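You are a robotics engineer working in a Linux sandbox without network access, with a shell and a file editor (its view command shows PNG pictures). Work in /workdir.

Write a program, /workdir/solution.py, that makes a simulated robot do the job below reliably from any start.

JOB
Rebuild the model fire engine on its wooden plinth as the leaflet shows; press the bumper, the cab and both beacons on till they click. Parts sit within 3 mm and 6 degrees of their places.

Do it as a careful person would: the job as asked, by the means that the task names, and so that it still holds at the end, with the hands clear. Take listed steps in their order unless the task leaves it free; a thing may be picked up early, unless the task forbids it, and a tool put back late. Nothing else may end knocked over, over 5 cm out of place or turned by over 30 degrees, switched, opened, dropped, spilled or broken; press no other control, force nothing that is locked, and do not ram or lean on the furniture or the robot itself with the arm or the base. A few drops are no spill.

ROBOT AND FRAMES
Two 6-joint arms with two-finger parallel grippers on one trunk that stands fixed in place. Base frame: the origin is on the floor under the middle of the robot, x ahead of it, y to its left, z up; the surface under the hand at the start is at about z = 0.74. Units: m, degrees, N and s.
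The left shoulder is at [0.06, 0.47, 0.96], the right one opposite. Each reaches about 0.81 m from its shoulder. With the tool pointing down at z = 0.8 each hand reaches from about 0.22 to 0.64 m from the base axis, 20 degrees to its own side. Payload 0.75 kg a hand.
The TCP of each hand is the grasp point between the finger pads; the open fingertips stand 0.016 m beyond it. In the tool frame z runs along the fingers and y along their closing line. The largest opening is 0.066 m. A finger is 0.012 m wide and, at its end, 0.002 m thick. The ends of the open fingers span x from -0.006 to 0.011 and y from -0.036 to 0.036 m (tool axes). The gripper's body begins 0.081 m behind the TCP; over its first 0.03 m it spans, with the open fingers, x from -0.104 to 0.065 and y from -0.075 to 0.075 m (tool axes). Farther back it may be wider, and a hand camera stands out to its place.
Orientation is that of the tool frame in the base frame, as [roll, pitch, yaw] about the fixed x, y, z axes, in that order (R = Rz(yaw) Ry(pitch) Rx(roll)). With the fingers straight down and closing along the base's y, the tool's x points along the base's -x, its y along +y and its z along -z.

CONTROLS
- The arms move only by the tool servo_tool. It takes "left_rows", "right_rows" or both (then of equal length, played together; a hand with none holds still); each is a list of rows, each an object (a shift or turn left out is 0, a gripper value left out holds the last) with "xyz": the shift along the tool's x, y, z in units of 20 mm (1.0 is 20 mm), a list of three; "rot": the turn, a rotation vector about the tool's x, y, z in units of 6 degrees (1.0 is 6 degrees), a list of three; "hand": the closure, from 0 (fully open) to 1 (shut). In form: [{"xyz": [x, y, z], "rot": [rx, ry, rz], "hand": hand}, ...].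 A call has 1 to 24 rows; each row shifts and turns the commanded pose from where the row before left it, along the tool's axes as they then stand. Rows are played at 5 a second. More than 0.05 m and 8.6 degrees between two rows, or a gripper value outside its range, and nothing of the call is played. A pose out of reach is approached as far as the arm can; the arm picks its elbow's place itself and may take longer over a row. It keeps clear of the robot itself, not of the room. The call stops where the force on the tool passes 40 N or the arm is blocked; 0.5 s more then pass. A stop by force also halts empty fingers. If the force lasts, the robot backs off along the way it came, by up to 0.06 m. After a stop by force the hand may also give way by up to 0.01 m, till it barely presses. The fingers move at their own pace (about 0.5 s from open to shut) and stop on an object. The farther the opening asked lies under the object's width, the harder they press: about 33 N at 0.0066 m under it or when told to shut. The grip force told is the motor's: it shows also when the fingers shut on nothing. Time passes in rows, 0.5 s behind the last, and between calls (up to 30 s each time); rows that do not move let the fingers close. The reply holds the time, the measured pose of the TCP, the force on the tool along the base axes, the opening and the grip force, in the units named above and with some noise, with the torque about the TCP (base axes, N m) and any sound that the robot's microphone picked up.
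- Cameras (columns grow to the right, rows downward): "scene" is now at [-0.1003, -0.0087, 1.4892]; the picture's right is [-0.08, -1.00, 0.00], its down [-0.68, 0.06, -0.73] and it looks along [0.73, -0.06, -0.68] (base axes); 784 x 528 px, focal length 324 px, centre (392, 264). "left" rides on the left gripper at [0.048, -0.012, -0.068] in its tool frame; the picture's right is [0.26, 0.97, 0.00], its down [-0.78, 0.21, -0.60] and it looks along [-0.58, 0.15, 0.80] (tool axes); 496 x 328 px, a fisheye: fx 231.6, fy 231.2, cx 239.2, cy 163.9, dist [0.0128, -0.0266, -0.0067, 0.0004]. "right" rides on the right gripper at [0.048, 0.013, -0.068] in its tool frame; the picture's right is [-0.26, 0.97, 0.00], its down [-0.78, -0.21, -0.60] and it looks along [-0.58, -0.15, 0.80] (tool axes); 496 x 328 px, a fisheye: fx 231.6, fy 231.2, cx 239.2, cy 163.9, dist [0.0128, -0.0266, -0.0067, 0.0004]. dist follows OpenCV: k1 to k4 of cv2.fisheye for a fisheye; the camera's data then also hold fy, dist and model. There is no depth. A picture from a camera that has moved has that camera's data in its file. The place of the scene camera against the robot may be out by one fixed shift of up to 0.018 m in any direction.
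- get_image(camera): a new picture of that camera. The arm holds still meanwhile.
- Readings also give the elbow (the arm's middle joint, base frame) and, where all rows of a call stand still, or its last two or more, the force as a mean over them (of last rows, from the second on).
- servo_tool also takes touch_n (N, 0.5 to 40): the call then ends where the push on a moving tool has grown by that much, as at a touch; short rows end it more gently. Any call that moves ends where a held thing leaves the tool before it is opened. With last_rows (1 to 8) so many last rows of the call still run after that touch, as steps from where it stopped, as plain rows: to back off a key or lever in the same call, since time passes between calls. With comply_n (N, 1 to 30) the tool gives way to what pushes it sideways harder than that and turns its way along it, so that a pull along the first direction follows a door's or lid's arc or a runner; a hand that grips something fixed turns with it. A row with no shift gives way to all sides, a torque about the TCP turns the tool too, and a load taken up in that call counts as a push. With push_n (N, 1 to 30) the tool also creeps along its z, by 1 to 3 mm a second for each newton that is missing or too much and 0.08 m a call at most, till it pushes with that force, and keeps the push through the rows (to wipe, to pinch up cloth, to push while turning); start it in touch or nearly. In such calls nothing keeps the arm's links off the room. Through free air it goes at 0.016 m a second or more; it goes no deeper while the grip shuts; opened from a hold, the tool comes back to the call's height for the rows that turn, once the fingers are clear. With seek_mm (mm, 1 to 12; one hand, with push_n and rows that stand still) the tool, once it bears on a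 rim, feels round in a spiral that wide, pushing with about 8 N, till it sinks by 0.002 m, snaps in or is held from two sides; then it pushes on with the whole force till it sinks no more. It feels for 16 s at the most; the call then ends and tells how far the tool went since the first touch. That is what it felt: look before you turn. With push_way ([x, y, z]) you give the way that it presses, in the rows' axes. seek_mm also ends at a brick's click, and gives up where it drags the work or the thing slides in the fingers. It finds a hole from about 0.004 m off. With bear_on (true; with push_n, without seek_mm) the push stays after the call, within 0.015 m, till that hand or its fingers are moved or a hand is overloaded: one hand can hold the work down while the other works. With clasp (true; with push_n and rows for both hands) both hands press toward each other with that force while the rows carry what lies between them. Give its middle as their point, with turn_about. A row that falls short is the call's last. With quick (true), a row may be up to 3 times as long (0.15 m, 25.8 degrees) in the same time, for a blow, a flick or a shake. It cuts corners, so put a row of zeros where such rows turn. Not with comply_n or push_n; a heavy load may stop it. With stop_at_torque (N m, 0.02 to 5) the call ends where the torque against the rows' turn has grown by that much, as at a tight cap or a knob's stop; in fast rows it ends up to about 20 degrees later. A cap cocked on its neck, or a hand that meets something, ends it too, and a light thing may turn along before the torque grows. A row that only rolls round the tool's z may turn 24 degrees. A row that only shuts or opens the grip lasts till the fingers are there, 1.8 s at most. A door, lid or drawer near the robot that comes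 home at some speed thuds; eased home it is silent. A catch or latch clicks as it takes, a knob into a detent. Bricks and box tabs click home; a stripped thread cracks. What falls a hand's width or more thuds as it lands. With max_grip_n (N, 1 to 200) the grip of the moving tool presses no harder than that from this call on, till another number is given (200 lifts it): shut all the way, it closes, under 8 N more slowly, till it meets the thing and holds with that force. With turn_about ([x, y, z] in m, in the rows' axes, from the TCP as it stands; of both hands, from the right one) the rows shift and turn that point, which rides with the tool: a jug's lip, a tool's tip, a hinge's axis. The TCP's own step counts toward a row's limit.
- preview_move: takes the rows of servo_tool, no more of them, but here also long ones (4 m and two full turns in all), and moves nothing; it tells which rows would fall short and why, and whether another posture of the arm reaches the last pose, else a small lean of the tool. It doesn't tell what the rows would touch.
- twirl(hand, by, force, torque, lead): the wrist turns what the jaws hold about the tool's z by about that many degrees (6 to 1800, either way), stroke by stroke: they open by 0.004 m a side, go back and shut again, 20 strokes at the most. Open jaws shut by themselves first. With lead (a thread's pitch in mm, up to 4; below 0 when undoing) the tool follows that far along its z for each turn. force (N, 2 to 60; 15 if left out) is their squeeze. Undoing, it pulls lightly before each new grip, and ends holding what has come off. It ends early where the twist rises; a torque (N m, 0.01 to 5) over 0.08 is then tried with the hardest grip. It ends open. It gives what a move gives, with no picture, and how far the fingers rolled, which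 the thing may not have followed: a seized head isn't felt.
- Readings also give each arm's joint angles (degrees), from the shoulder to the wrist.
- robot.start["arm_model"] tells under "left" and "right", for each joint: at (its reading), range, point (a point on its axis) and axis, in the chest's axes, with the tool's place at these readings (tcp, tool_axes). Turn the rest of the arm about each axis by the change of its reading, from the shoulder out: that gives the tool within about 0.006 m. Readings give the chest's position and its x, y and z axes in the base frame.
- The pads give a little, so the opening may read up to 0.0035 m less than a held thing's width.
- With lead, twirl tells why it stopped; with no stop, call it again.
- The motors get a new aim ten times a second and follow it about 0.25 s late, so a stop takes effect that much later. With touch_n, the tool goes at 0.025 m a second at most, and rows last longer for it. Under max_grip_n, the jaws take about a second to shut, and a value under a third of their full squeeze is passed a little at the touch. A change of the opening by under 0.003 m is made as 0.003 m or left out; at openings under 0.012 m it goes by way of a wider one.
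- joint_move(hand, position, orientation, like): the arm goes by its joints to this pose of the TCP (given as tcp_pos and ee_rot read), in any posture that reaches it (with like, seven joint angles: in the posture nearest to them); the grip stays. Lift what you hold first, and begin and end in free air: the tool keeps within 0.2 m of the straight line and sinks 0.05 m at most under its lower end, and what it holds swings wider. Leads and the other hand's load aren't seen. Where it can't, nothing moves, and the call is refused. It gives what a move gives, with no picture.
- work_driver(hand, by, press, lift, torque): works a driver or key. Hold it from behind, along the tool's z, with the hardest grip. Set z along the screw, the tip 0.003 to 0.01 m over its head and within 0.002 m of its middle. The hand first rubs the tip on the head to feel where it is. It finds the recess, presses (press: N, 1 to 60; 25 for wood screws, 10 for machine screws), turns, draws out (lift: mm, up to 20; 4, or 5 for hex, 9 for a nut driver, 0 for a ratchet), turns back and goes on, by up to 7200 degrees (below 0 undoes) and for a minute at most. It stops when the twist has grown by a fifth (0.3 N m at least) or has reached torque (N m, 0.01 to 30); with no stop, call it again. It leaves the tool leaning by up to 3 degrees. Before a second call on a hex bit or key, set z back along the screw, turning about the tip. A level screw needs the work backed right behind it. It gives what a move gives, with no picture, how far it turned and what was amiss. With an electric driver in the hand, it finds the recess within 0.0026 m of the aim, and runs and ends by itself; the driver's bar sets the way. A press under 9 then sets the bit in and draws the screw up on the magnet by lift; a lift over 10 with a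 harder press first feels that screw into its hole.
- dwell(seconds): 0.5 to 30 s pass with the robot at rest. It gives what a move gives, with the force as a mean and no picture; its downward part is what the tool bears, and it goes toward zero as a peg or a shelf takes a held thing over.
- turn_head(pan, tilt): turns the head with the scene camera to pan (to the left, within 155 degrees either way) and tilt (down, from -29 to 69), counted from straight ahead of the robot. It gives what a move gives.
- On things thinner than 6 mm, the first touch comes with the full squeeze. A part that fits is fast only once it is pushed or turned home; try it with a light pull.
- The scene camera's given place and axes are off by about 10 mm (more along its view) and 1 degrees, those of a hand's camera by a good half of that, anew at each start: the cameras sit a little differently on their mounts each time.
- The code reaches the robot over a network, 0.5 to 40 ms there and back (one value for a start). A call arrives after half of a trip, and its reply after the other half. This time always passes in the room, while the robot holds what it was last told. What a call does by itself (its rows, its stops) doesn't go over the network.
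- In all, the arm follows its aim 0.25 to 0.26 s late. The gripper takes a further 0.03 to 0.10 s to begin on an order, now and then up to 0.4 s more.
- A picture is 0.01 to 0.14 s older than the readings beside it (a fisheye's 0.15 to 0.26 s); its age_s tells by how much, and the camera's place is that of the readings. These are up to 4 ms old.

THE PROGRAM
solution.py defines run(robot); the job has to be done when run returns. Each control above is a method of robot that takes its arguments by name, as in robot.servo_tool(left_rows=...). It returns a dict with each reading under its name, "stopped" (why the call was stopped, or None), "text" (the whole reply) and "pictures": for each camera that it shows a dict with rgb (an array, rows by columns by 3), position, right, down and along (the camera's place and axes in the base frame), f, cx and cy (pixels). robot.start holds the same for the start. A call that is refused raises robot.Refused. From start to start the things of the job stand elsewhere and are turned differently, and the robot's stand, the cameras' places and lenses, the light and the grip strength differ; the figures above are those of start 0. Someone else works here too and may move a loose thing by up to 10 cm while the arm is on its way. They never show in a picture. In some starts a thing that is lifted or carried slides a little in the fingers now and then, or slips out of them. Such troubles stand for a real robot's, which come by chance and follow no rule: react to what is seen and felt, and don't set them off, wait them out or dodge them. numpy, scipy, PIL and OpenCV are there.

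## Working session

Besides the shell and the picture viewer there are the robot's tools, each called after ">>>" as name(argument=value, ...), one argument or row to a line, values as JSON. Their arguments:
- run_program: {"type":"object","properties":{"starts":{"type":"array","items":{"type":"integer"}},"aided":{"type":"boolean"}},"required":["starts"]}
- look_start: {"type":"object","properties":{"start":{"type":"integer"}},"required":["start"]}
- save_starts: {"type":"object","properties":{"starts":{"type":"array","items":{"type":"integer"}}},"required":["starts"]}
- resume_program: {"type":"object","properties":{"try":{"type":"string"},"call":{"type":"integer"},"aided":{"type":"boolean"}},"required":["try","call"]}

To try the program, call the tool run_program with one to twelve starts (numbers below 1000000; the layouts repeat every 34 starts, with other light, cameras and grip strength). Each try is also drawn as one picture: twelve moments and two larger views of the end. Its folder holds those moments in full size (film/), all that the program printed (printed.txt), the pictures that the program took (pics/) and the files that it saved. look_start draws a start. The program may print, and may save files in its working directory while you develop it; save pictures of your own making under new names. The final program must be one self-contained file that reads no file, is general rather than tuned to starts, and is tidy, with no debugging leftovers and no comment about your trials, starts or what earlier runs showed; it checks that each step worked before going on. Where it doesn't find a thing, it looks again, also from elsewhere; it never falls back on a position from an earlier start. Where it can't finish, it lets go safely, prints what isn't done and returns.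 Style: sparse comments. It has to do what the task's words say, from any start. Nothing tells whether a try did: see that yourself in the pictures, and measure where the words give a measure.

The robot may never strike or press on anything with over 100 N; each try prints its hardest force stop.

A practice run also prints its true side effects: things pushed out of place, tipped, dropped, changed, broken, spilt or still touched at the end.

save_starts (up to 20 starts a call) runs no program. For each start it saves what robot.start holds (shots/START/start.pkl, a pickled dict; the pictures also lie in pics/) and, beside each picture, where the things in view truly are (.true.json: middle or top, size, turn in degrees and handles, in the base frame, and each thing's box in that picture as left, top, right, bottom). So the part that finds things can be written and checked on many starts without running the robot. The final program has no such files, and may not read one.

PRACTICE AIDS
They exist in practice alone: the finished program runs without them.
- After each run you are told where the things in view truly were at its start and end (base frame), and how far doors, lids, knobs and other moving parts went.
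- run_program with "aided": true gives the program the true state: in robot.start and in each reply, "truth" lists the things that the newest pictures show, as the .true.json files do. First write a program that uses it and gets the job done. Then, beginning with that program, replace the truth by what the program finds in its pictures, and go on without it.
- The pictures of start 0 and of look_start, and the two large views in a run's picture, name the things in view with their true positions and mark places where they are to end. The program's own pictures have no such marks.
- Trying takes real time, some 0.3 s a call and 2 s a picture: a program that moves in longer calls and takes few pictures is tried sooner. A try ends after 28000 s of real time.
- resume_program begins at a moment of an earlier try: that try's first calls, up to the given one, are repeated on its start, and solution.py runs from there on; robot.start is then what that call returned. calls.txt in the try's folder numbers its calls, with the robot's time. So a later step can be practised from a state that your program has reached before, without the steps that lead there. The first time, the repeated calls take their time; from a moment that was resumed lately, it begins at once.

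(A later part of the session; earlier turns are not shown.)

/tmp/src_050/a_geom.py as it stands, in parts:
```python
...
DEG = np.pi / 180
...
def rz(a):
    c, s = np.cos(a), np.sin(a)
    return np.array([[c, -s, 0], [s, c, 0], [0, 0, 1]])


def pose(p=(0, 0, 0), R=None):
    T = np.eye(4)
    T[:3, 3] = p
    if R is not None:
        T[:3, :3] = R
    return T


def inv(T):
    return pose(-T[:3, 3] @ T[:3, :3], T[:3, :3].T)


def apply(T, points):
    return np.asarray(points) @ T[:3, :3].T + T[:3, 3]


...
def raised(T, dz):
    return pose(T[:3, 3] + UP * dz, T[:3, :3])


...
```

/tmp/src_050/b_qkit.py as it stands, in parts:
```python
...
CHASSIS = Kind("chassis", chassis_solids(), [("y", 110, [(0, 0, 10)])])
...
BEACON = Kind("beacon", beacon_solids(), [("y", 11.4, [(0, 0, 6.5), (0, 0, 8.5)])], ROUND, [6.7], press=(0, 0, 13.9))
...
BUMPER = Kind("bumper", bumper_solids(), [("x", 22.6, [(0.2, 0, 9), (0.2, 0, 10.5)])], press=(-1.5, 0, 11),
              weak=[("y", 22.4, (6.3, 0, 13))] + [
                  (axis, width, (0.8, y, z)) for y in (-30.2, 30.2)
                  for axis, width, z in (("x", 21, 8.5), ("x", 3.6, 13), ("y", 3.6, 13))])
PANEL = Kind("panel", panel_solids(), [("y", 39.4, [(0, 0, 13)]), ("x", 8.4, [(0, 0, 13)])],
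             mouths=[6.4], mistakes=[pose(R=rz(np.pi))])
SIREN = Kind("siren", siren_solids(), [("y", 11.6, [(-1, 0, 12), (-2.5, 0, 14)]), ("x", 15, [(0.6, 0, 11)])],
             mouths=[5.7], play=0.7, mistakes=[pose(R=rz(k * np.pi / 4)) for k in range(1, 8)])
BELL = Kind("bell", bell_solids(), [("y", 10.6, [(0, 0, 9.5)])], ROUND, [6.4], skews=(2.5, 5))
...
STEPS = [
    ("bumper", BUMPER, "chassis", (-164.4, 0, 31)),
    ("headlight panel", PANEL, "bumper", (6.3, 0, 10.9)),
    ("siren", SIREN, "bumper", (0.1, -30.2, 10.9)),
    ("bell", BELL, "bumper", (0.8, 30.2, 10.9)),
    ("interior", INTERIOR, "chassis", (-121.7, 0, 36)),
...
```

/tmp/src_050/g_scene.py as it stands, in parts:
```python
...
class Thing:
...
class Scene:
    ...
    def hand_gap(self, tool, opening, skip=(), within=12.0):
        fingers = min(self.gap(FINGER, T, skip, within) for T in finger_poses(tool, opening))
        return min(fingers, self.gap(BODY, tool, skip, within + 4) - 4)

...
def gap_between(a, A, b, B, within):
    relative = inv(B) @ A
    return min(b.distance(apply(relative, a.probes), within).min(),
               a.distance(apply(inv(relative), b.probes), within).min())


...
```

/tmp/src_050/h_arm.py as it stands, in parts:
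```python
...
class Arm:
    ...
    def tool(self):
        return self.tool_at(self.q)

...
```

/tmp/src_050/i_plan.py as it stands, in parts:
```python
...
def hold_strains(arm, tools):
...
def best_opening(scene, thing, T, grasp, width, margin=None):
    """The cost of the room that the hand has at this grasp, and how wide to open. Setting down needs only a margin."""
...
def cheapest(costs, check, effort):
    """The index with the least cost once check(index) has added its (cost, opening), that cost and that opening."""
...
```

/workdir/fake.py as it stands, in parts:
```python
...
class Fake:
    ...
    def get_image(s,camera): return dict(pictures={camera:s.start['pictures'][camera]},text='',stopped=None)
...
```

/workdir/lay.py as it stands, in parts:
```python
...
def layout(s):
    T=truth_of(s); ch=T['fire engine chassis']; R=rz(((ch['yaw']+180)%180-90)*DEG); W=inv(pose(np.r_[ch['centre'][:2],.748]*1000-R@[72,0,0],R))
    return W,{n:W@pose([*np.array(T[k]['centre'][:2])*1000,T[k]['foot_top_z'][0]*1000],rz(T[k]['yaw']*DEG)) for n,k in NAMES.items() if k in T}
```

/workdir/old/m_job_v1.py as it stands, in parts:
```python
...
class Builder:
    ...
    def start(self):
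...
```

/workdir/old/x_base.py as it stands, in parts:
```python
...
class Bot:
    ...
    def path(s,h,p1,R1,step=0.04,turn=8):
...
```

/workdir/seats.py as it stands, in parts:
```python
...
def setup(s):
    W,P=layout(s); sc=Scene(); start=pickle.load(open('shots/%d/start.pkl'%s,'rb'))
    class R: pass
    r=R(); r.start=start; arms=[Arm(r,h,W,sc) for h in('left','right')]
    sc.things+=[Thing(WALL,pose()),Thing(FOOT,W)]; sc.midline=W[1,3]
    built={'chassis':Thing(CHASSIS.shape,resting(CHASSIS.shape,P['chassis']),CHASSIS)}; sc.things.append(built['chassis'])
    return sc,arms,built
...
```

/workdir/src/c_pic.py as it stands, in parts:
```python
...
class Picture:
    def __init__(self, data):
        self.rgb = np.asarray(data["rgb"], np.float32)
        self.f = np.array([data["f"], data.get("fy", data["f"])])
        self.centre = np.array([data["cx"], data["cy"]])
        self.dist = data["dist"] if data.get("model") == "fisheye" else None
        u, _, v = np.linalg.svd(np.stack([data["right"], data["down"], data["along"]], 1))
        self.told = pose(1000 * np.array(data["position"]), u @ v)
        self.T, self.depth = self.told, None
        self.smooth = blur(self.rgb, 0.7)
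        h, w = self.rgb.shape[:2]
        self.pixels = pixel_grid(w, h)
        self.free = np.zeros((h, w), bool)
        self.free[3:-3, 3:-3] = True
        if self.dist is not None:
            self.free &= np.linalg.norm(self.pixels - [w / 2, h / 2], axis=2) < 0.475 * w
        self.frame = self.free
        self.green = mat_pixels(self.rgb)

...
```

View /workdir/v/a.png

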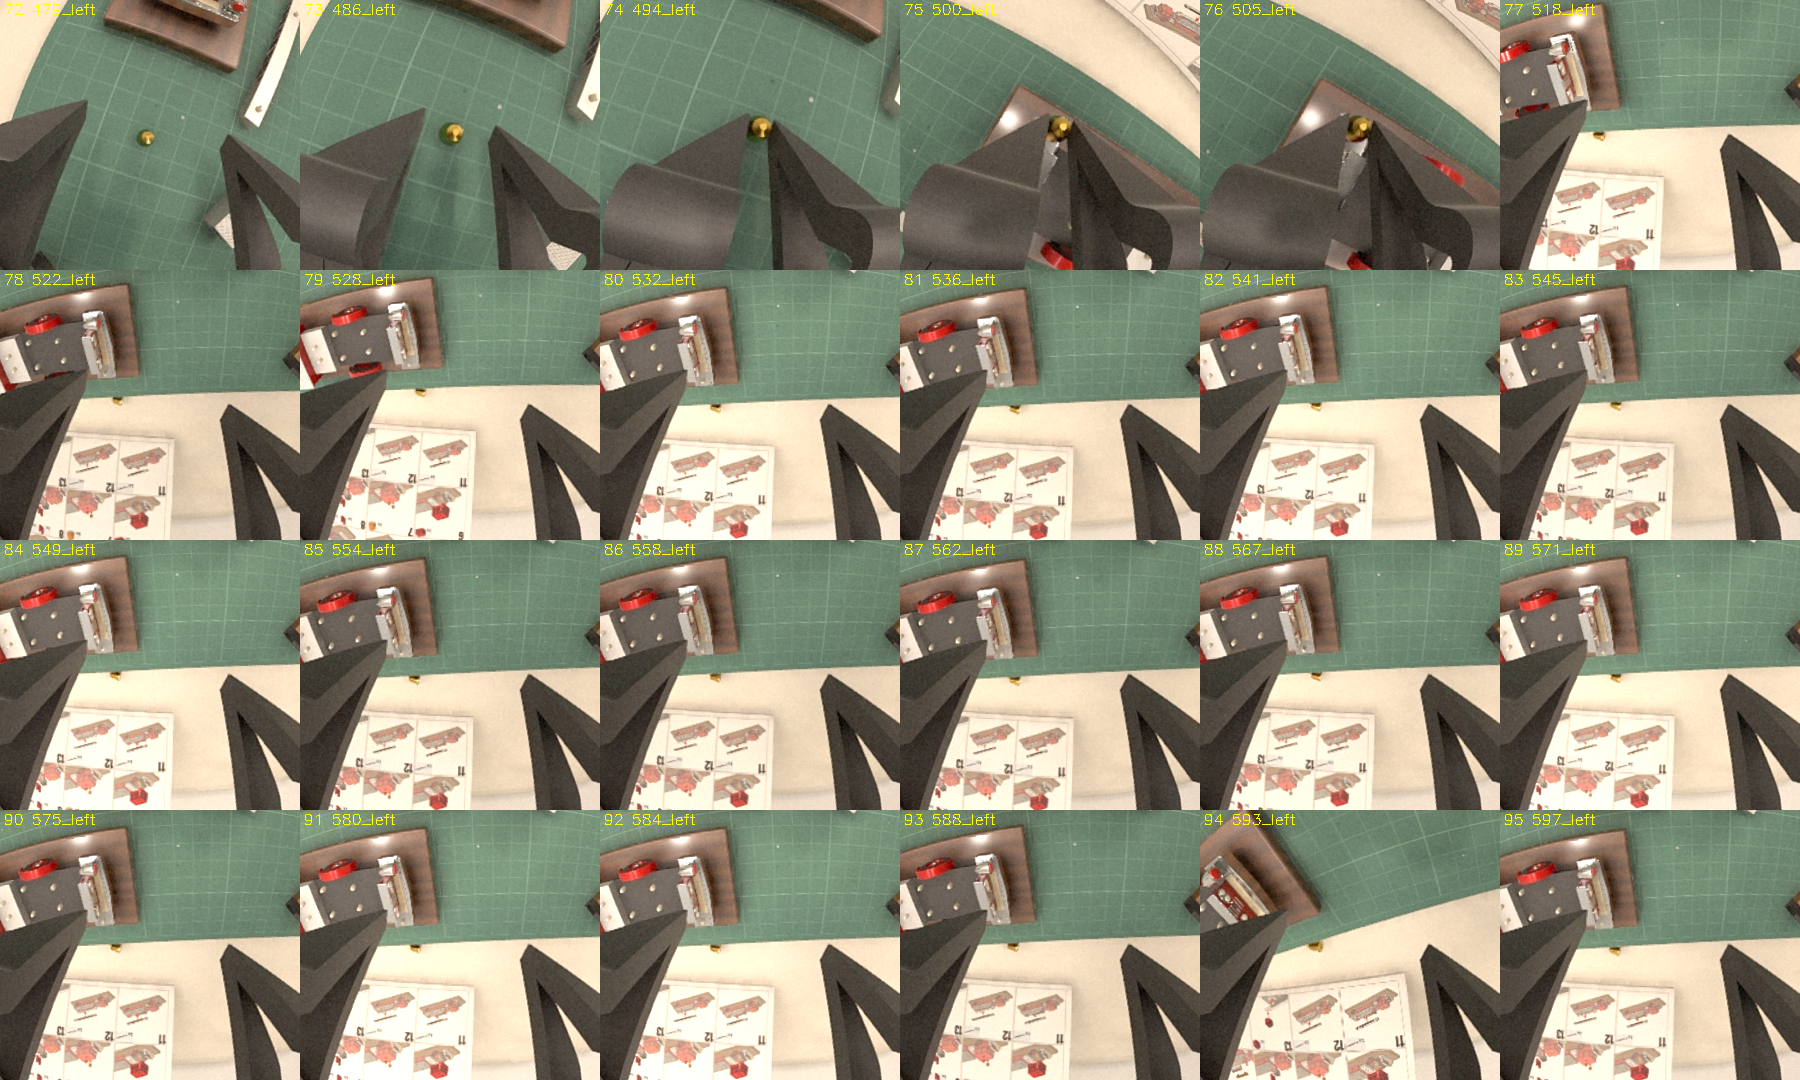

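View /workdir/v/b.png

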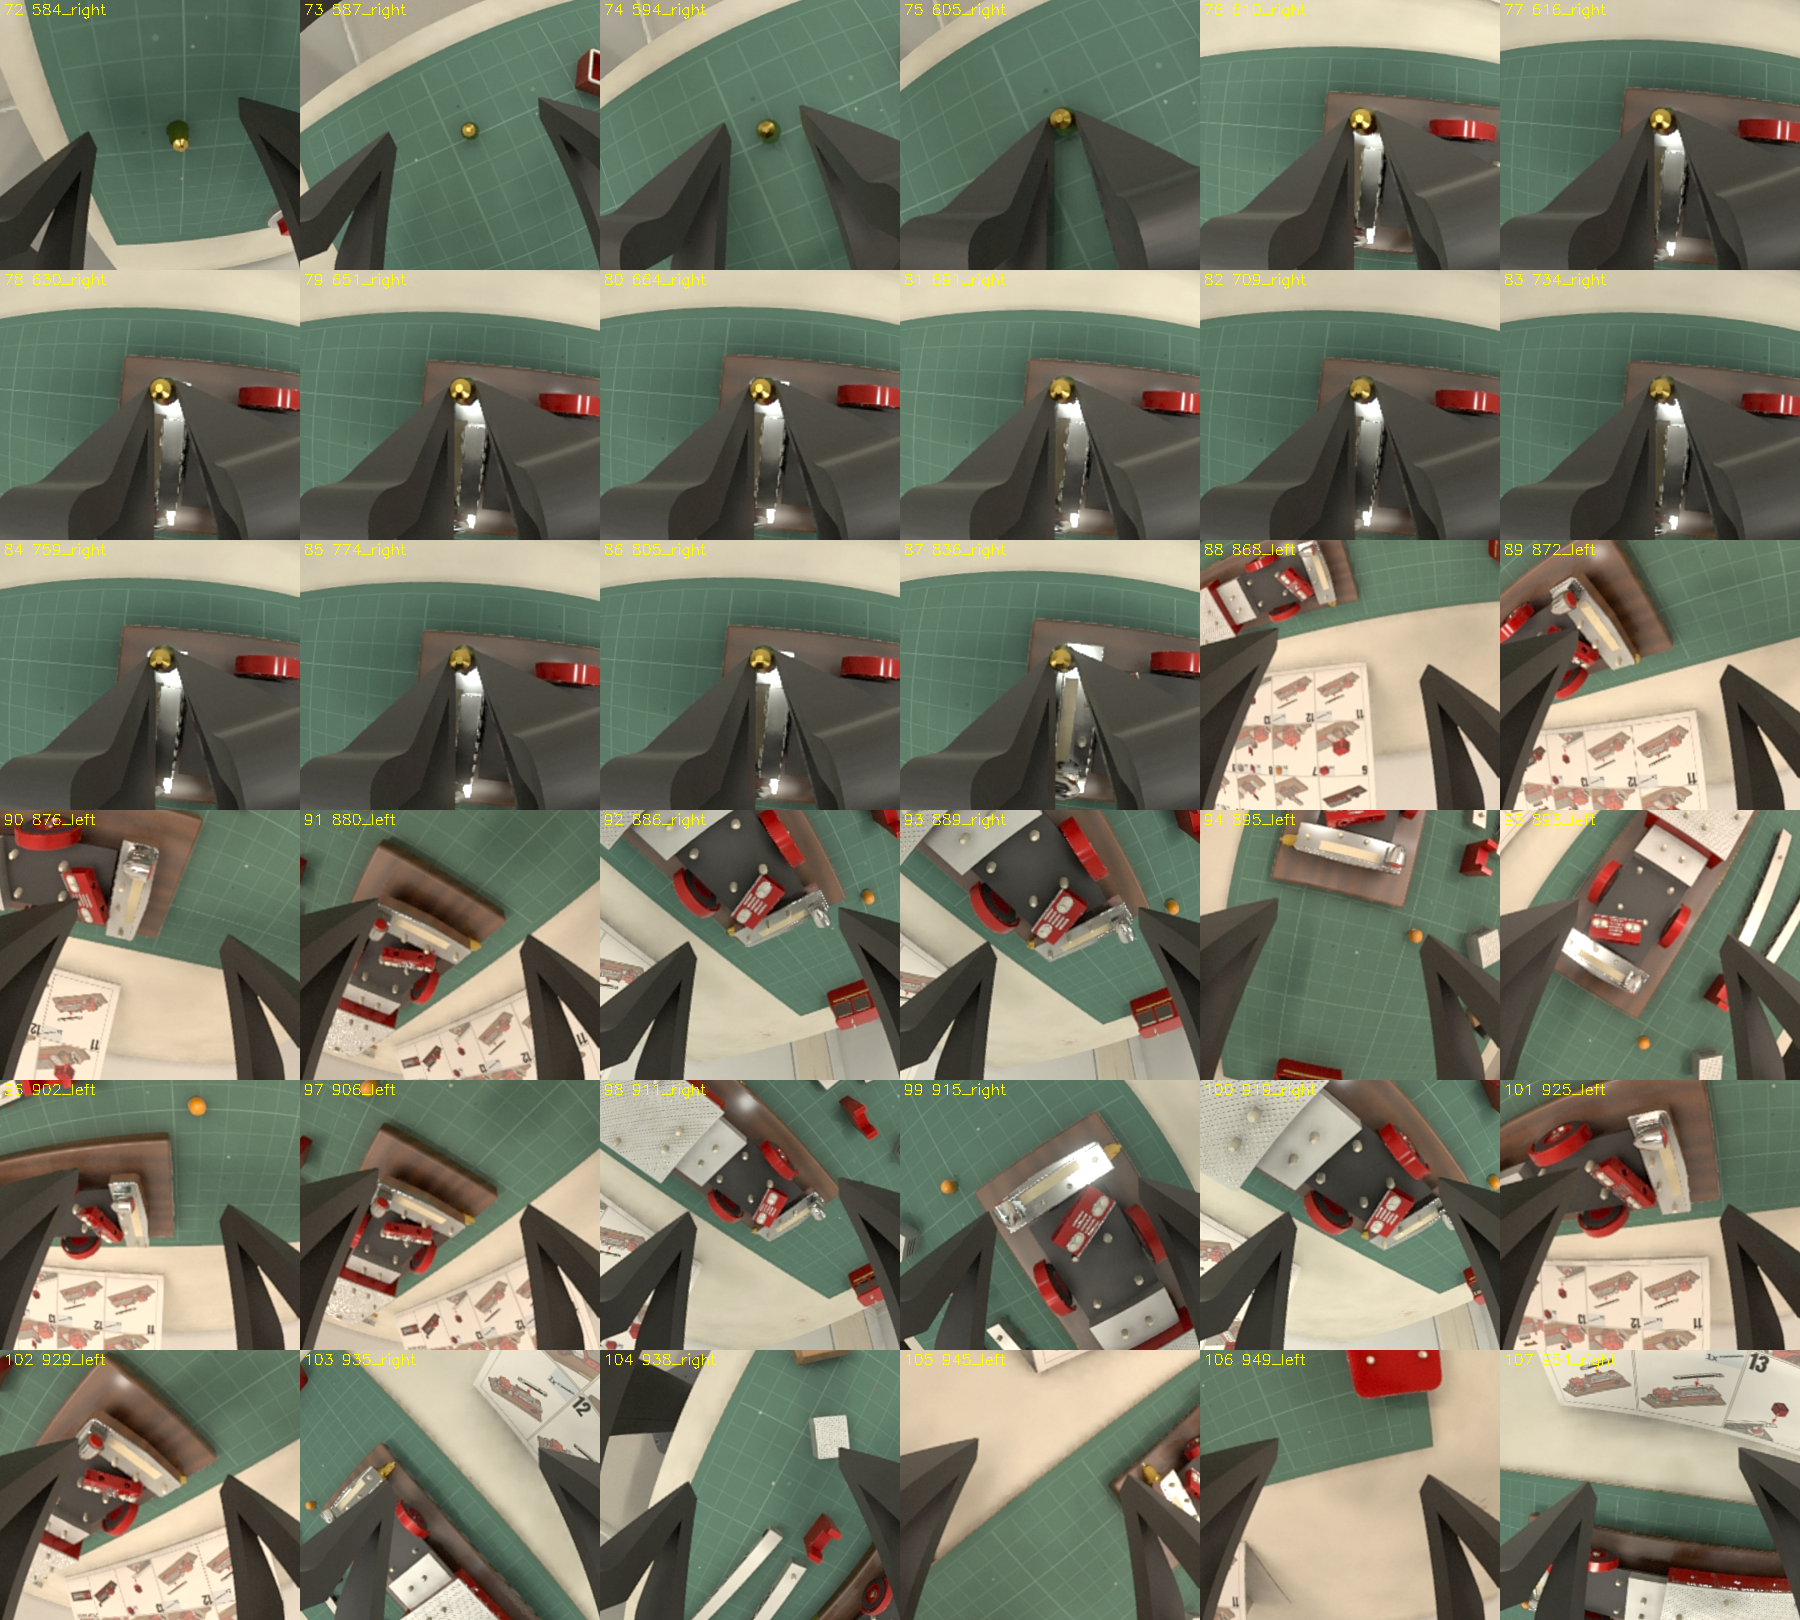

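```bash
cd /workdir && cat > /tmp/m3.py <<'E'
from dev import *
ims=[]
def files(run): return sorted((f for f in glob.glob('runs/%s/pics/*.png'%run) if 'scene' not in f and '/000_' not in f),key=lambda f:int(os.path.basename(f).split('_')[0]))
for run,idx,c in (('052_start307',[73,74,75,76],(251,150)),('052_start331',[63,64,65,66],(253,143)),('052_start331',[74,75,76,77,78,79,81,83,86,87],(252,143))):
    fs=files(run)
    for i in idx:
        f=fs[i]; d=json.load(open(f[:-3]+'json')); im=cv2.imread(f); im=(255*np.clip(im/255*1.15,0,1)**.6).astype(np.uint8)[c[1]-35:c[1]+55,c[0]-37:c[0]+38]
        im=cv2.resize(im,None,fx=4,fy=4,interpolation=cv2.INTER_CUBIC)
        cv2.putText(im,'%s %d'%(run[-3:],i),(3,14),0,.5,(0,255,255),1); ims.append(im)
        R=np.stack([d['right'],d['down'],d['along']],1); s=1 if 'left' in f else -1
        Rm=np.array([[.26*s,.97,0],[-.78,.21*s,-.6],[-.58,.15*s,.8]]).T; tool=R@Rm.T; p=np.array(d['position'])*1000-tool@[48,-12.5*s,-68]
        print(run,i,p.round(1),'z',tool[:,2].round(2),'lean %.0f az %.0f'%(np.degrees(np.arccos(-tool[2,2])),np.degrees(np.arctan2(tool[1,2],tool[0,2]))),'y',tool[:,1].round(2))
cv2.imwrite('v/a.png',np.vstack([np.hstack(ims[i:i+6]) for i in range(0,len(ims),6)]))
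E
./py /tmp/m3.py; cat src/e_load.py
```

```text
052_start307 73 [589.1 221.9 786.5] z [ 0.12 -0.62 -0.77] lean 40 az -79 y [-0.99 -0.13 -0.04]
052_start307 74 [588.8 223.1 770.3] z [ 0.12 -0.62 -0.78] lean 39 az -79 y [-0.99 -0.13 -0.04]
052_start307 75 [608.   94.7 835.1] z [ 0.59  0.14 -0.8 ] lean 37 az 13 y [ 0.26 -0.97  0.03]
052_start307 76 [607.7  95.7 818.2] z [ 0.58  0.14 -0.8 ] lean 37 az 13 y [ 0.26 -0.97  0.03]
052_start331 63 [317.6  -5.9 758.8] z [-0.35  0.26 -0.9 ] lean 26 az 143 y [ 0.63  0.78 -0.02]
052_start331 64 [525.1  26.  846.4] z [ 0.52  0.11 -0.84] lean 32 az 12 y [ 0.32 -0.95  0.06]
052_start331 65 [524.5  24.2 874.5] z [ 0.52  0.1  -0.85] lean 32 az 11 y [ 0.31 -0.95  0.07]
052_start331 66 [ 343.3 -418.5  789.6] z [-0.33 -0.22 -0.92] lean 24 az -147 y [-0.38  0.93 -0.09]
052_start331 74 [ 332.8 -433.4  780.4] z [-0.6   0.02 -0.8 ] lean 37 az 178 y [ 0.15  0.99 -0.1 ]
052_start331 75 [ 332.7 -432.7  762.8] z [-0.6   0.02 -0.8 ] lean 37 az 178 y [ 0.16  0.99 -0.1 ]
052_start331 76 [520.5  28.  837.4] z [ 0.63  0.15 -0.76] lean 40 az 13 y [ 0.3  -0.96  0.05]
052_start331 77 [520.8  30.  822.5] z [ 0.63  0.16 -0.76] lean 40 az 15 y [ 0.31 -0.95  0.04]
052_start331 78 [519.9  30.4 821.3] z [ 0.63  0.16 -0.76] lean 40 az 14 y [ 0.31 -0.95  0.05]
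052_start331 79 [522.9  30.5 823.2] z [ 0.62  0.16 -0.76] lean 40 az 15 y [ 0.31 -0.95  0.04]
052_start331 81 [521.3  32.1 822.1] z [ 0.63  0.17 -0.76] lean 40 az 15 y [ 0.31 -0.95  0.04]
052_start331 83 [522.2  32.3 822.5] z [ 0.63  0.17 -0.76] lean 41 az 15 y [ 0.31 -0.95  0.04]
052_start331 86 [519.1  32.2 822.5] z [ 0.63  0.16 -0.76] lean 41 az 14 y [ 0.31 -0.95  0.05]
052_start331 87 [516.1  35.9 818.9] z [ 0.63  0.16 -0.76] lean 40 az 14 y [ 0.32 -0.95  0.05]


def texture(pic):
    """At each pixel, the run of the edge there and the slope of the brightness."""
    g = np.log(blur(pic.rgb, 0.8) + 20)
    gx, gy = (cv2.Sobel(g, cv2.CV_32F, *d, scale=1 / 8) for d in ((1, 0), (0, 1)))
    xx, yy, xy = (gx * gx).sum(2), (gy * gy).sum(2), (gx * gy).sum(2)
    norm = xx + yy + 0.03 ** 2
    slopes = [d.sum(2) * np.sqrt(norm / 3) for d in (gx, gy)]
    return np.dstack([xx - yy, 2 * xy, *slopes]) * (pic.free / norm)[..., None]


class Load:
    """A part in a hand, and how it looked when it was gripped. Its pictures are seen from the tool's frame."""

    def __init__(self, thing, place, width, pic):
        self.thing, self.place, self.width, self.origin = thing, place, width, thing.T
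        marks, cover = texture(pic), pic.covered(thing.shape.solids, place)
        marks[~grown(cover, -2), 2:] = 0
        camera = inv(place) @ pic.T
        eye, spots = camera[:3, 3], np.argwhere(grown(cover, 1) & (np.linalg.norm(marks[..., :2], axis=2) > 0.25))
        rim = thing.shape.outline(eye, 400)[0][:, :3] - eye
        apart, nearest = KDTree(unit(rim)).query(rays := pic.ray(pic.pixels[tuple(spots.T)]) @ camera[:3, :3].T)
        # Gleams wander over a glossy face, so its edges count for more.
        some = np.concatenate([i[thinned(len(i), count)] for i, count in (
            (np.flatnonzero(apart < 0.012), 300), (np.flatnonzero(apart >= 0.012), 100))])
        depths = thing.shape.cast(eye, rays[some])[0]
        depths = np.where(np.isfinite(depths), depths, np.linalg.norm(rim[nearest[some]], axis=1))
        self.points, self.marks = eye + rays[some] * depths[:, None], marks[tuple(spots[some].T)]

    def match(self, pic, image, places):
        uv = pic.project(self.points @ np.swapaxes(places[:, :3, :3], 1, 2) + places[:, None, :3, 3])
        marks = self.marks * pic.shows(pic.project(apply(self.place, self.points)))[:, None]
        return (sample(image, uv) * marks).sum((1, 2)) / max((self.marks ** 2).sum(), 40)

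    def follow(self, pic, down):
        """Finds the part anew; it may have slid or swung between the pads."""
        image, shape, view = texture(pic), self.thing.shape, [(pic, np.eye(4), [])]
        down, swing = unit(down * [1, 0, 1]), min(1 / shape.radius, 4 * DEG)
        axes = np.array([np.cross([0, 1, 0], down), down])

        def moved(place, moves):
            T = np.tile(np.eye(4), (len(moves), 1, 1))
            T[:, :3, :3] = Rotation.from_rotvec(moves[:, 2:] * [0, swing, 0]).as_matrix()
            T[:, :3, 3] = PAD + moves[:, :2] @ axes
            return T @ pose(-PAD) @ place

        def costs(places):
            T = places @ inv(self.place)
            aside, slid = axes @ (T[:, :3, :3] @ PAD + T[:, :3, 3] - PAD).T
            angle = np.abs(np.arctan2(T[:, 0, 2], T[:, 0, 0]))
            cost = (0.02 * np.abs(aside) + np.maximum(0.006 * slid, -0.02 * slid)
                    + 0.006 * angle / swing + 0.03 * np.sqrt(angle / DEG))
            return (cost + 0.02) * np.minimum(aside ** 2 + slid ** 2 / 2 + (angle / swing) ** 2, 1)

        coarse = np.array(list(itertools.product(range(-9, 10), range(-9, 13), range(-7, 8))))
        near = np.array(list(itertools.product(np.arange(-2, 3) / 4, repeat=3)))
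        places = moved(self.place, coarse)
        soft, guesses = blur(image, 1.2), [self.place]
        merits = np.concatenate([self.match(pic, soft, some) for some in np.array_split(places, 20)])
        merits = merits - 0.5 * costs(places)
        for _ in range(6):
            around = moved(places[merits.argmax()], 1.5 * near)
            guesses.append(around[(self.match(pic, image, around) - costs(around)).argmax()])
            merits[np.abs(coarse - coarse[merits.argmax()]).max(1) < 2] = -np.inf
        loose = spread(np.array([2, 0.2, 2]), np.array([0.3, 4, 0.3]))
        guesses.append(fit_shape(shape, self.place, view, loose, (10, 7, 5, 3, 2))[0])
        fits = [fit_shape(shape, guess, view, spread(np.array([0.3, 0.2, 0.2]), 0.5), (3, 2)) for guess in guesses]
        matches = np.array([self.match(pic, image, moved(guess, near)).max() for guess in guesses])
        far = np.array([np.linalg.norm(apply(guess - self.place, shape.middle)) > 2 for guess in guesses])
        shares = np.array([fit[2] for fit in fits])
        k = np.argmax(matches + 0.4 * shares - costs(np.array(guesses)) - far * (matches < 0.4))
        note("   follow", k, "match %.2f/%.2f share %.2f/%.2f" % (matches[k], matches[0], fits[k][2], fits[0][2]))
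        self.place = fits[k][0]
```

View /workdir/v/a.png

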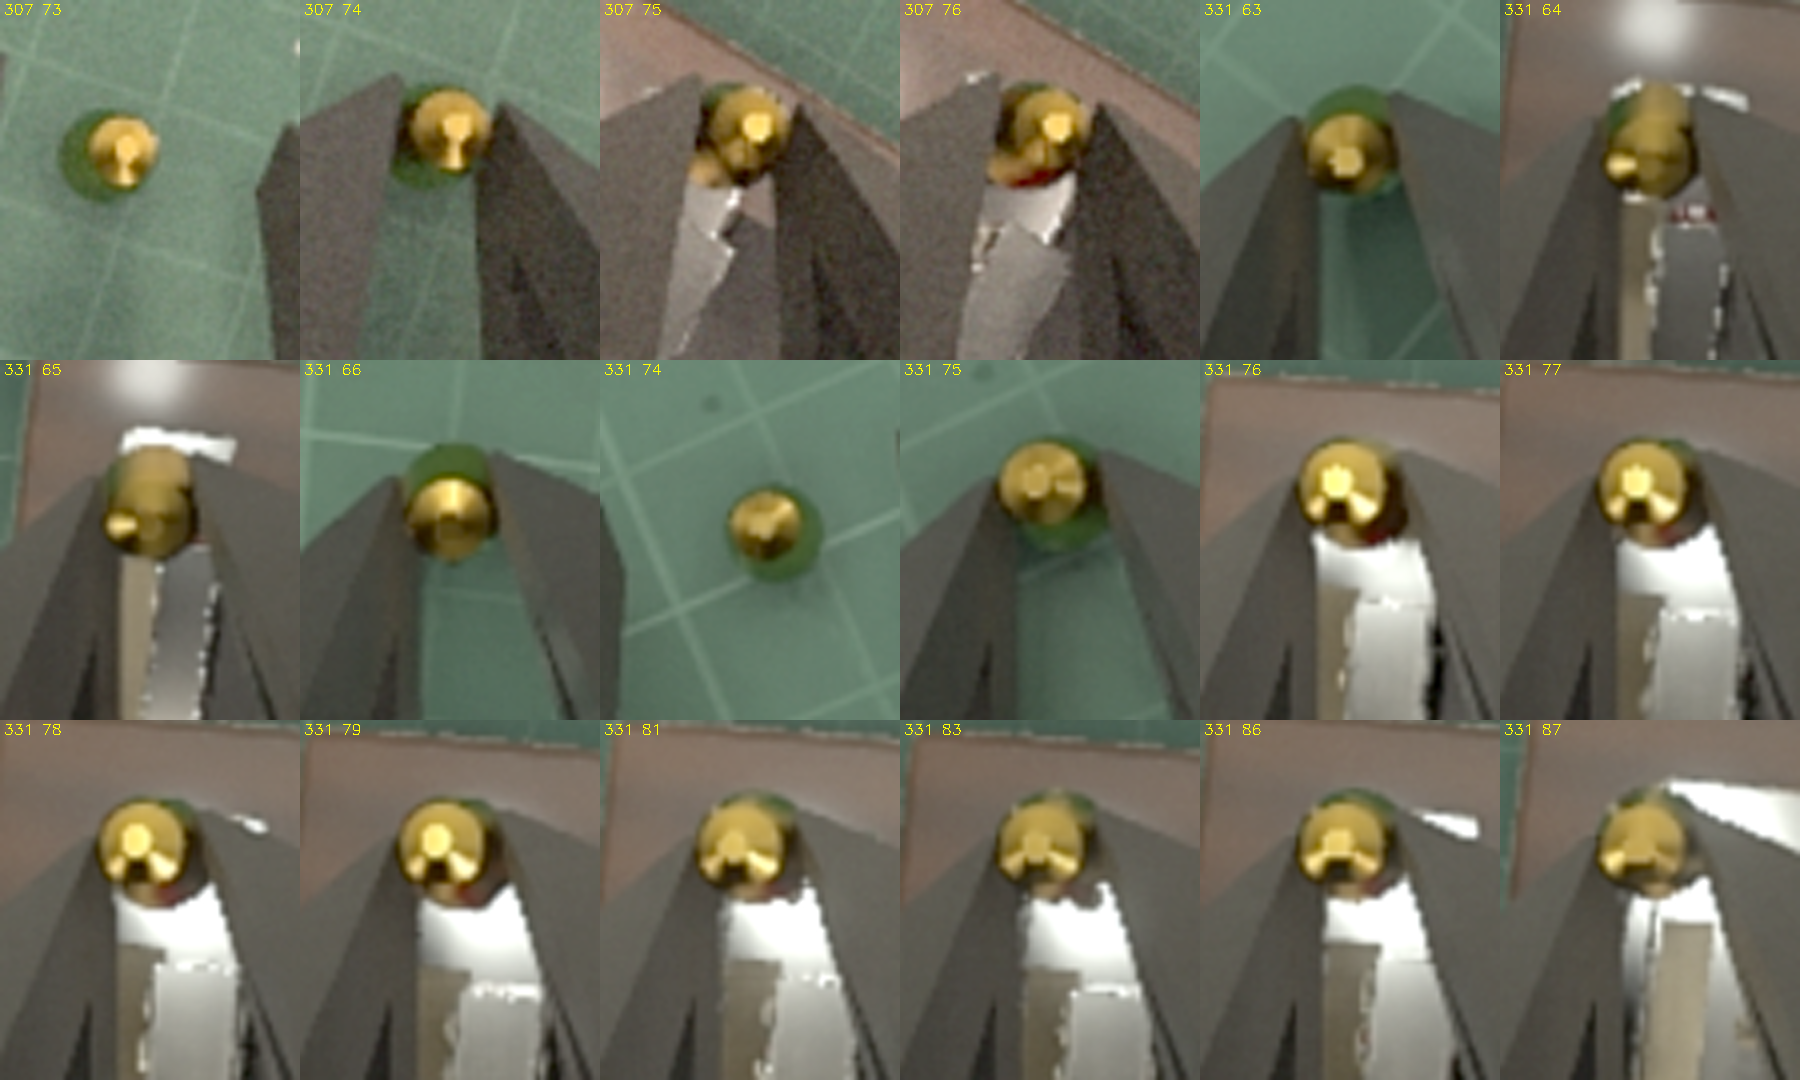

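```bash
cd /workdir && cat seats.py src/y_stop.py && sed -n 1,126p src/x_log.py | grep -n "def run" -A32
```

```text
# for each layout and step: the best hold at the seat, and the room that the fingers have there
from lay import *
import lay as L
def setup(s):
    W,P=layout(s); sc=Scene(); start=pickle.load(open('shots/%d/start.pkl'%s,'rb'))
    class R: pass
    r=R(); r.start=start; arms=[Arm(r,h,W,sc) for h in('left','right')]
    sc.things+=[Thing(WALL,pose()),Thing(FOOT,W)]; sc.midline=W[1,3]
    built={'chassis':Thing(CHASSIS.shape,resting(CHASSIS.shape,P['chassis']),CHASSIS)}; sc.things.append(built['chassis'])
    return sc,arms,built
def survey(s):
    sc,arms,built=setup(s); out=[]
    for name,kind,carrier,at in STEPS:
        seat=built[carrier].T@pose(at); thing=Thing(kind.shape,seat,kind)
        T=reachable_seat(arms,sc,thing,seat)
        if T is None: out.append((name,None))
        else:
            costs=1.5*np.array([hold_strains(arm,(T@kind.spins)[:,None]@kind.grasps) for arm in arms])+.5*kind.ranks
            f=cheapest(costs,lambda a,k,g:best_opening(sc,thing,T@kind.spins[k],kind.grasps[g],kind.widths[g],0.2),900)
            if not f: out.append((name,None))
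            else:
                (a,k,g),c,o=f; tool=T@kind.spins[k]@kind.grasps[g]; w=kind.widths[g]
                gaps=[min(sc.hand_gap(raised(tool,dz),w+e,[thing],5) for dz in (0,4,8)) for e in (0,5)]
                out.append((name,'LR'[a],round(c,1),round(costs[a,k,g],1),*np.round(gaps,1).tolist(),round(np.arccos(-tool[2,2])/DEG),round(np.arccos(T[2,2])/DEG)))
        built[name]=thing; sc.things.append(thing)
    return out
if __name__=='__main__':
    from multiprocessing import Pool
    with Pool(2) as p: res=p.map(survey,range(34))
    pickle.dump(res,open(sys.argv[1],'wb'))
    for i,(name,*_) in enumerate(STEPS):
        rows=[(s,r[i]) for s,r in enumerate(res)]
        print(name,'| '.join('%d %s'%(s,' '.join(map(str,x[1:]))) for s,x in rows if x[1] is None or min(x[4:6])<1.6 or x[2]>9))

STOP_AFTER='bell'
_finish=Builder.finish
def finish(self,step,*a):
    _finish(self,step,*a)
    if step[0]==STOP_AFTER: raise Defeat('stop')
Builder.finish=finish
114:def run(robot):
115-    spy=Spy(robot)
116-    try:
117-        if RESUME:
118-            start,cs=pickle.load(open('/workdir/runs/%s/ckpt.pkl'%RESUME[0],'rb')); spy.start=start; b=Builder(spy); restore(b,cs[RESUME[1]]); LOG.extend([('old',{},{})]*RESUME[1])
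119-            (EXPERIMENT or Builder.build)(b)
120-        else: _run(spy)
121-    except Exception: note(traceback.format_exc()); print(traceback.format_exc()[-600:])
122-    finally:
123-        b=B[0]; import resource; note('cpu %.0f rss %.0f'%(time.process_time(),resource.getrusage(0).ru_maxrss/1024))
124-        print('built',len(b.built)-1,'calls',len(LOG),'pictures',spy.n,'troubles',[n.split('TROUBLE')[1] for n in NOTES if 'TROUBLE' in n])
125-        dump(dict(W=getattr(b,'W',None),built={n:t.T for n,t in b.built.items()},easel=b.easel.T))
126-        pickle.dump((spy.start,CKPT),open('ckpt.pkl','wb'))
```

```bash
cd /workdir && cat > /tmp/d1.py <<'E'
from seats import *
def bell_cost(sc,arms,C):
    B=C@pose(STEPS[0][3]); seat=B@pose(STEPS[3][3]); sc2=Scene()
    sc2.things+=[Thing(CHASSIS.shape,C),Thing(BUMPER.shape,B),Thing(PANEL.shape,B@pose(STEPS[1][3])),Thing(SIREN.shape,B@pose(STEPS[2][3]))]
    kind=BELL; thing=Thing(kind.shape,seat,kind); T=seat
    costs=1.5*np.array([hold_strains(arm,(T@kind.spins)[:,None]@kind.grasps) for arm in arms])
    f=cheapest(costs,lambda a,k,g:best_opening(sc2,thing,T@kind.spins[k],kind.grasps[g],kind.widths[g],0.2),700)
    if not f: return None
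    (a,k,g),c,o=f; tool=T@kind.spins[k]@kind.grasps[g]
    return '%s c%.1f l%d g%.1f'%('LR'[a],c,round(np.arccos(-tool[2,2])/DEG),min(sc2.hand_gap(raised(tool,dz),10.6,[thing],5) for dz in (0,4,8)))
def job(s):
    sc,arms,built=setup(s); C=built['chassis'].T; out=[]
    for dx,dy,rot in ((0,0,0),(-35,0,0),(-25,25,0),(-30,0,9),(-27,20,8),(-20,0,11),(-20,25,11),(-20,0,6)):
        T=pose(C[:3,3]+[dx,dy,0],rz(rot*DEG)@C[:3,:3]); out.append('(%d,%d,%d) %s'%(dx,dy,rot,bell_cost(sc,arms,T)))
    W,P=layout(s); near=sorted((round(gap_between(CHASSIS.shape,C,KINDS.get(n,BEACON).shape if n in KINDS else dict((a,b) for a,b,*_ in STEPS)[n].shape,T,80)),n,apply(inv(C),T[:3,3])[:2].round()) for n,T in P.items() if n!='chassis')[:3]
    return s,out,near
if __name__=='__main__':
    from multiprocessing import Pool
    with Pool(2) as p:
        for s,out,near in p.imap(job,[1,25,28,23,4,9]): print(s,' | '.join(out),'\n   ',near,flush=True)
E
time ./py /tmp/d1.py
```

```text
1 (0,0,0) L c13.7 l38 g0.5 | (-35,0,0) L c7.9 l30 g1.0 | (-25,25,0) L c6.4 l30 g1.3 | (-30,0,9) L c7.7 l30 g1.3 | (-27,20,8) L c5.7 l22 g1.4 | (-20,0,11) L c9.3 l30 g1.0 | (-20,25,11) L c5.6 l23 g1.4 | (-20,0,6) L c9.8 l30 g1.0 
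    [(24, 'main boom', array([-136., -102.])), (66, 'bell', array([-269.,   -5.])), (70, 'turret', array([ 204., -149.]))]
25 (0,0,0) R c7.9 l38 g1.2 | (-35,0,0) R c5.6 l30 g1.3 | (-25,25,0) L c6.6 l30 g1.3 | (-30,0,9) R c4.5 l30 g1.3 | (-27,20,8) L c5.2 l15 g1.8 | (-20,0,11) R c4.5 l30 g1.3 | (-20,25,11) L c4.7 l15 g1.8 | (-20,0,6) R c5.2 l30 g1.3 
    [(15, 'siren', array([-218.,  -31.])), (43, 'ladder', array([250.,  49.])), (43, 'main boom', array([   5., -110.]))]
28 (0,0,0) R c15.4 l45 g0.5 | (-35,0,0) R c9.2 l38 g1.2 | (-25,25,0) L c12.1 l38 g0.5 | (-30,0,9) R c7.0 l30 g1.0 | (-27,20,8) R c9.2 l38 g1.2 | (-20,0,11) R c7.2 l38 g1.2 | (-20,25,11) R c9.3 l38 g1.2 | (-20,0,6) R c8.4 l38 g1.2 
    [(16, 'headlight panel', array([-220.,   18.])), (40, 'main boom', array([ -43., -125.])), (55, 'bumper', array([-290.,   49.]))]
23 (0,0,0) L c5.9 l22 g1.4 | (-35,0,0) L c2.3 l15 g2.0 | (-25,25,0) L c1.5 l15 g2.0 | (-30,0,9) L c1.4 l8 g3.0 | (-27,20,8) L c0.8 l7 g3.0 | (-20,0,11) L c1.7 l7 g3.0 | (-20,25,11) L c0.6 l7 g3.0 | (-20,0,6) L c2.5 l15 g2.0 
    [(21, 'engine cover', array([-188.,  -97.])), (26, 'bell', array([-122.,   88.])), (26, 'main boom', array([  44., -111.]))]
4 (0,0,0) L c7.3 l30 g1.3 | (-35,0,0) L c3.4 l15 g2.0 | (-25,25,0) L c2.2 l15 g2.0 | (-30,0,9) L c2.4 l8 g3.0 | (-27,20,8) L c1.4 l7 g3.0 | (-20,0,11) L c2.9 l15 g2.0 | (-20,25,11) L c1.2 l8 g3.0 | (-20,0,6) L c3.7 l15 g1.8 
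    [(15, 'bumper', array([ 9., 82.])), (31, 'engine cover', array([-165., -105.])), (60, 'ladder', array([229., 139.]))]
9 (0,0,0) L c6.9 l30 g1.3 | (-35,0,0) L c3.4 l15 g2.0 | (-25,25,0) L c2.5 l15 g2.0 | (-30,0,9) L c2.3 l15 g2.0 | (-27,20,8) L c1.6 l15 g2.0 | (-20,0,11) L c2.7 l15 g2.0 | (-20,25,11) L c1.4 l8 g3.0 | (-20,0,6) L c3.7 l15 g1.8 
    [(24, 'headlight panel', array([-225.,  -22.])), (29, 'bell', array([-167.,   91.])), (41, 'ladder', array([271., 110.]))]
real	1m20.864s
user	2m32.806s
sys	0m0.225s
```

```bash
cd /workdir && for x in "331 77 79" "307 76 77"; do set -- $x; python3 - $1 $2 $3 <<'E'
import sys
L=[l.split() for l in open('/workdir/runs/052_start%s/calls.txt'%sys.argv[1])]
g=[i for i,l in enumerate(L) if l[3]=='get_image'][1:]
a,b=g[int(sys.argv[2])],g[int(sys.argv[3])]
print(' | '.join('%s %s %s'%(l[0],l[1],l[3][:3]) for l in L[a:b+1]))
E
done
cat > solution.py <<'E'
import numpy as np
def run(robot):
    for side in ("left", "right"):
        print(side, robot.start[side + "_tcp_pos"], robot.start[side + "_ee_rot"], robot.start[side + "_gripper_width"], robot.start[side + "_force"])
    for cam in ("left", "right"):
        r = robot.get_image(camera=cam)
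        for t in r.get("truth", []):
            if any(k in str(t.get("name")) for k in ("bell", "panel", "bumper")):
                print(cam, t)
    raise SystemError("probe only")
E
```

```text
570 798.1 get | 571 799.4 ser | 572 800.1 ser | 573 800.9 ser | 574 801.6 ser | 575 802.4 ser | 576 803.1 ser | 577 803.9 ser | 578 804.6 ser | 579 805.4 ser | 580 806.1 ser | 581 806.9 ser | 582 807.6 ser | 583 808.6 dwe | 584 808.7 get | 585 810.0 ser | 586 810.8 ser | 587 811.5 ser | 588 812.3 ser | 589 813.0 ser | 590 814.0 ser | 591 814.7 ser | 592 815.5 ser | 593 816.2 ser | 594 817.1 ser | 595 817.9 ser | 596 818.6 ser | 597 819.4 ser | 598 820.1 ser | 599 820.9 ser | 600 821.6 ser | 601 822.4 ser | 602 823.1 ser | 603 824.2 dwe | 604 824.2 get
463 719.3 get | 464 720.7 ser | 465 721.4 ser | 466 722.2 ser | 467 722.9 ser | 468 724.2 ser | 469 724.9 ser | 470 726.5 ser | 471 727.8 ser | 472 734.2 ser | 473 736.4 ser | 474 737.4 dwe | 475 737.4 get
```

>>> resume_program(
  try="052_start331",
  call=578,
  aided=true,
)

```text
start 331: the program crashed; ended at 805 s after 2 calls; force stops 1, the hardest at 40 N; side effects: aerial grille is still touched; aerial bell is still touched; picture: runs/053_start331/film.png
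truly, at the start (base frame, m): fire engine chassis middle [0.504, -0.144, 0.784], turned -91.0 degrees; headlight panel middle [0.597, 0.2, 0.757], turned 133.0 degrees; brass bell middle [0.478, 0.171, 0.756], turned -22.0 degrees; siren middle [0.477, 0.075, 0.758], turned 154.0 degrees; cab interior middle [0.311, 0.139, 0.765], turned -46.0 degrees; engine cover middle [0.356, 0.065, 0.761], turned 34.0 degrees; tool locker middle [0.581, -0.483, 0.755], turned -22.0 degrees; yellow ladder middle [0.549, -0.395, 0.755], turned 14.0 degrees; boom cradle middle [0.392, -0.013, 0.767], turned 174.0 degrees; boom turret middle [0.439, -0.545, 0.764], turned -31.0 degrees; main boom middle [0.394, -0.147, 0.758], turned -89.0 degrees; basket boom middle [0.338, -0.143, 0.754], turned -100.0 degrees; rescue basket middle [0.33, -0.319, 0.76], turned 141.0 degrees; front bumper middle [0.596, 0.114, 0.756], turned -140.0 degrees; fire engine cab middle [0.503, 0.265, 0.778], turned 175.0 degrees; amber beacon middle [0.362, 0.285, 0.755], turned -67.0 degrees
truly, at the end (base frame, m): fire engine chassis middle [0.505, -0.145, 0.784], turned -91.0 degrees; headlight panel middle [0.507, 0.013, 0.8], turned -89.0 degrees; brass bell middle [0.54, 0.019, 0.804], turned -146.0 degrees; siren middle [0.478, 0.018, 0.8], turned -91.0 degrees; cab interior middle [0.311, 0.139, 0.765], turned -46.0 degrees; engine cover middle [0.357, 0.065, 0.761], turned 34.0 degrees; tool locker middle [0.581, -0.483, 0.755], turned -22.0 degrees; boom cradle middle [0.392, -0.013, 0.767], turned 174.0 degrees; main boom middle [0.394, -0.147, 0.758], turned -89.0 degrees; basket boom middle [0.339, -0.143, 0.754], turned -100.0 degrees; rescue basket middle [0.33, -0.319, 0.76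], turned 141.0 degrees; front bumper middle [0.508, 0.019, 0.788], turned -91.0 degrees; fire engine cab middle [0.504, 0.265, 0.778], turned 175.0 degrees; amber beacon middle [0.362, 0.285, 0.755], turned -67.0 degrees; amber beacon middle [0.432, 0.073, 0.755], turned -143.0 degrees; green work board middle [0.432, -0.143, 0.744], turned -91.0 degrees
left [0.288, 0.4784, 0.9911] [179.9, 0.8, -179.8] 0.0659 [0.7, 0.0, 0.0]
right [0.5206, 0.0306, 0.8172] [176.4, -40.6, 20.2] 0.0108 [5.9, 10.7, 8.9]
left {'name': 'headlight panel', 'centre': [0.507, 0.013, 0.8], 'size': [0.008, 0.04, 0.019], 'yaw': -89.0, 'tilt': 0, 'foot_top_z': [0.79, 0.809]}
left {'name': 'brass bell', 'centre': [0.54, 0.019, 0.804], 'size': [0.013, 0.013, 0.017], 'yaw': -146.0, 'tilt': 3, 'foot_top_z': [0.796, 0.813]}
left {'name': 'front bumper', 'centre': [0.508, 0.019, 0.788], 'size': [0.023, 0.077, 0.017], 'yaw': -91.0, 'tilt': 0, 'foot_top_z': [0.779, 0.796]}
right {'name': 'headlight panel', 'centre': [0.507, 0.013, 0.8], 'size': [0.008, 0.04, 0.019], 'yaw': -89.0, 'tilt': 0, 'foot_top_z': [0.79, 0.809]}
right {'name': 'brass bell', 'centre': [0.54, 0.019, 0.804], 'size': [0.013, 0.013, 0.017], 'yaw': -146.0, 'tilt': 3, 'foot_top_z': [0.796, 0.813]}
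right {'name': 'front bumper', 'centre': [0.508, 0.019, 0.788], 'size': [0.023, 0.077, 0.017], 'yaw': -91.0, 'tilt': 0, 'foot_top_z': [0.779, 0.796]}
Traceback (most recent call last):
  File "solution.py", line 10, in run
    raise SystemError("probe only")
SystemError: probe only
```

>>> resume_program(
  try="052_start307",
  call=468,
  aided=true,
)

```text
start 307: the program crashed; ended at 724 s after 2 calls; force stops 0; side effects: aerial grille is still touched; picture: runs/054_start307/film.png
truly, at the start (base frame, m): fire engine chassis middle [0.59, -0.062, 0.784], turned -90.0 degrees; headlight panel middle [0.737, 0.249, 0.749], turned -99.0 degrees; brass bell middle [0.585, 0.207, 0.756], turned 18.0 degrees; cab interior middle [0.632, 0.35, 0.765], turned 143.0 degrees; engine cover middle [0.502, 0.246, 0.761], turned 149.0 degrees; tool locker middle [0.674, -0.366, 0.755], turned 16.0 degrees; yellow ladder middle [0.586, -0.421, 0.755], turned 71.0 degrees; boom cradle middle [0.437, -0.353, 0.767], turned -115.0 degrees; boom turret middle [0.441, -0.266, 0.764], turned 26.0 degrees; main boom middle [0.488, 0.074, 0.758], turned -103.0 degrees; basket boom middle [0.378, -0.16, 0.754], turned 89.0 degrees; rescue basket middle [0.468, -0.488, 0.76], turned -122.0 degrees; front bumper middle [0.654, 0.27, 0.756], turned -51.0 degrees; fire engine cab middle [0.425, 0.351, 0.778], turned 26.0 degrees; amber beacon middle [0.375, 0.233, 0.755], turned -53.0 degrees; amber beacon middle [0.398, 0.184, 0.755], turned -127.0 degrees
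truly, at the end (base frame, m): fire engine chassis middle [0.59, -0.062, 0.784], turned -90.0 degrees; brass bell middle [0.695, 0.093, 0.746], turned 151.0 degrees; siren middle [0.561, 0.101, 0.8], turned -88.0 degrees; cab interior middle [0.632, 0.35, 0.765], turned 143.0 degrees; engine cover middle [0.502, 0.246, 0.761], turned 149.0 degrees; tool locker middle [0.674, -0.366, 0.755], turned 16.0 degrees; yellow ladder middle [0.586, -0.421, 0.755], turned 71.0 degrees; boom cradle middle [0.437, -0.353, 0.767], turned -115.0 degrees; boom turret middle [0.441, -0.266, 0.764], turned 26.0 degrees; main boom middle [0.488, 0.074, 0.758], turned -103.0 degrees; basket boom middle [0.378, -0.16, 0.754], turned 89.0 degrees; rescue basket middle [0.468, -0.488, 0.76], turned -122.0 degrees; front bumper middle [0.59, 0.102, 0.788], turned -90.0 degrees; fire engine cab middle [0.425, 0.351, 0.778], turned 26.0 degrees; amber beacon middle [0.375, 0.233, 0.755], turned -53.0 degrees; amber beacon middle [0.398, 0.184, 0.755], turned -127.0 degrees
left [0.6083, 0.0963, 0.8167] [178.5, -36.2, 16.0] 0.0 [8.5, -7.8, 1.0]
right [0.2909, -0.4812, 0.9917] [-179.8, 0.7, 179.6] 0.066 [-0.2, -0.6, 0.0]
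left {'name': 'headlight panel', 'centre': [0.59, 0.096, 0.799], 'size': [0.008, 0.04, 0.019], 'yaw': -90.0, 'tilt': 0, 'foot_top_z': [0.79, 0.809]}
left {'name': 'brass bell', 'centre': [0.695, 0.093, 0.746], 'size': [0.013, 0.013, 0.017], 'yaw': 147.0, 'tilt': 97, 'foot_top_z': [0.737, 0.755]}
left {'name': 'front bumper', 'centre': [0.59, 0.102, 0.788], 'size': [0.023, 0.077, 0.017], 'yaw': -90.0, 'tilt': 0, 'foot_top_z': [0.779, 0.796]}
right {'name': 'headlight panel', 'centre': [0.59, 0.096, 0.799], 'size': [0.008, 0.04, 0.019], 'yaw': -90.0, 'tilt': 0, 'foot_top_z': [0.79, 0.809]}
right {'name': 'brass bell', 'centre': [0.696, 0.093, 0.746], 'size': [0.013, 0.013, 0.017], 'yaw': 153.0, 'tilt': 96, 'foot_top_z': [0.736, 0.755]}
right {'name': 'front bumper', 'centre': [0.59, 0.102, 0.788], 'size': [0.023, 0.077, 0.017], 'yaw': -90.0, 'tilt': 0, 'foot_top_z': [0.779, 0.796]}
Traceback (most recent call last):
  File "solution.py", line 10, in run
    raise SystemError("probe only")
SystemError: probe only
```

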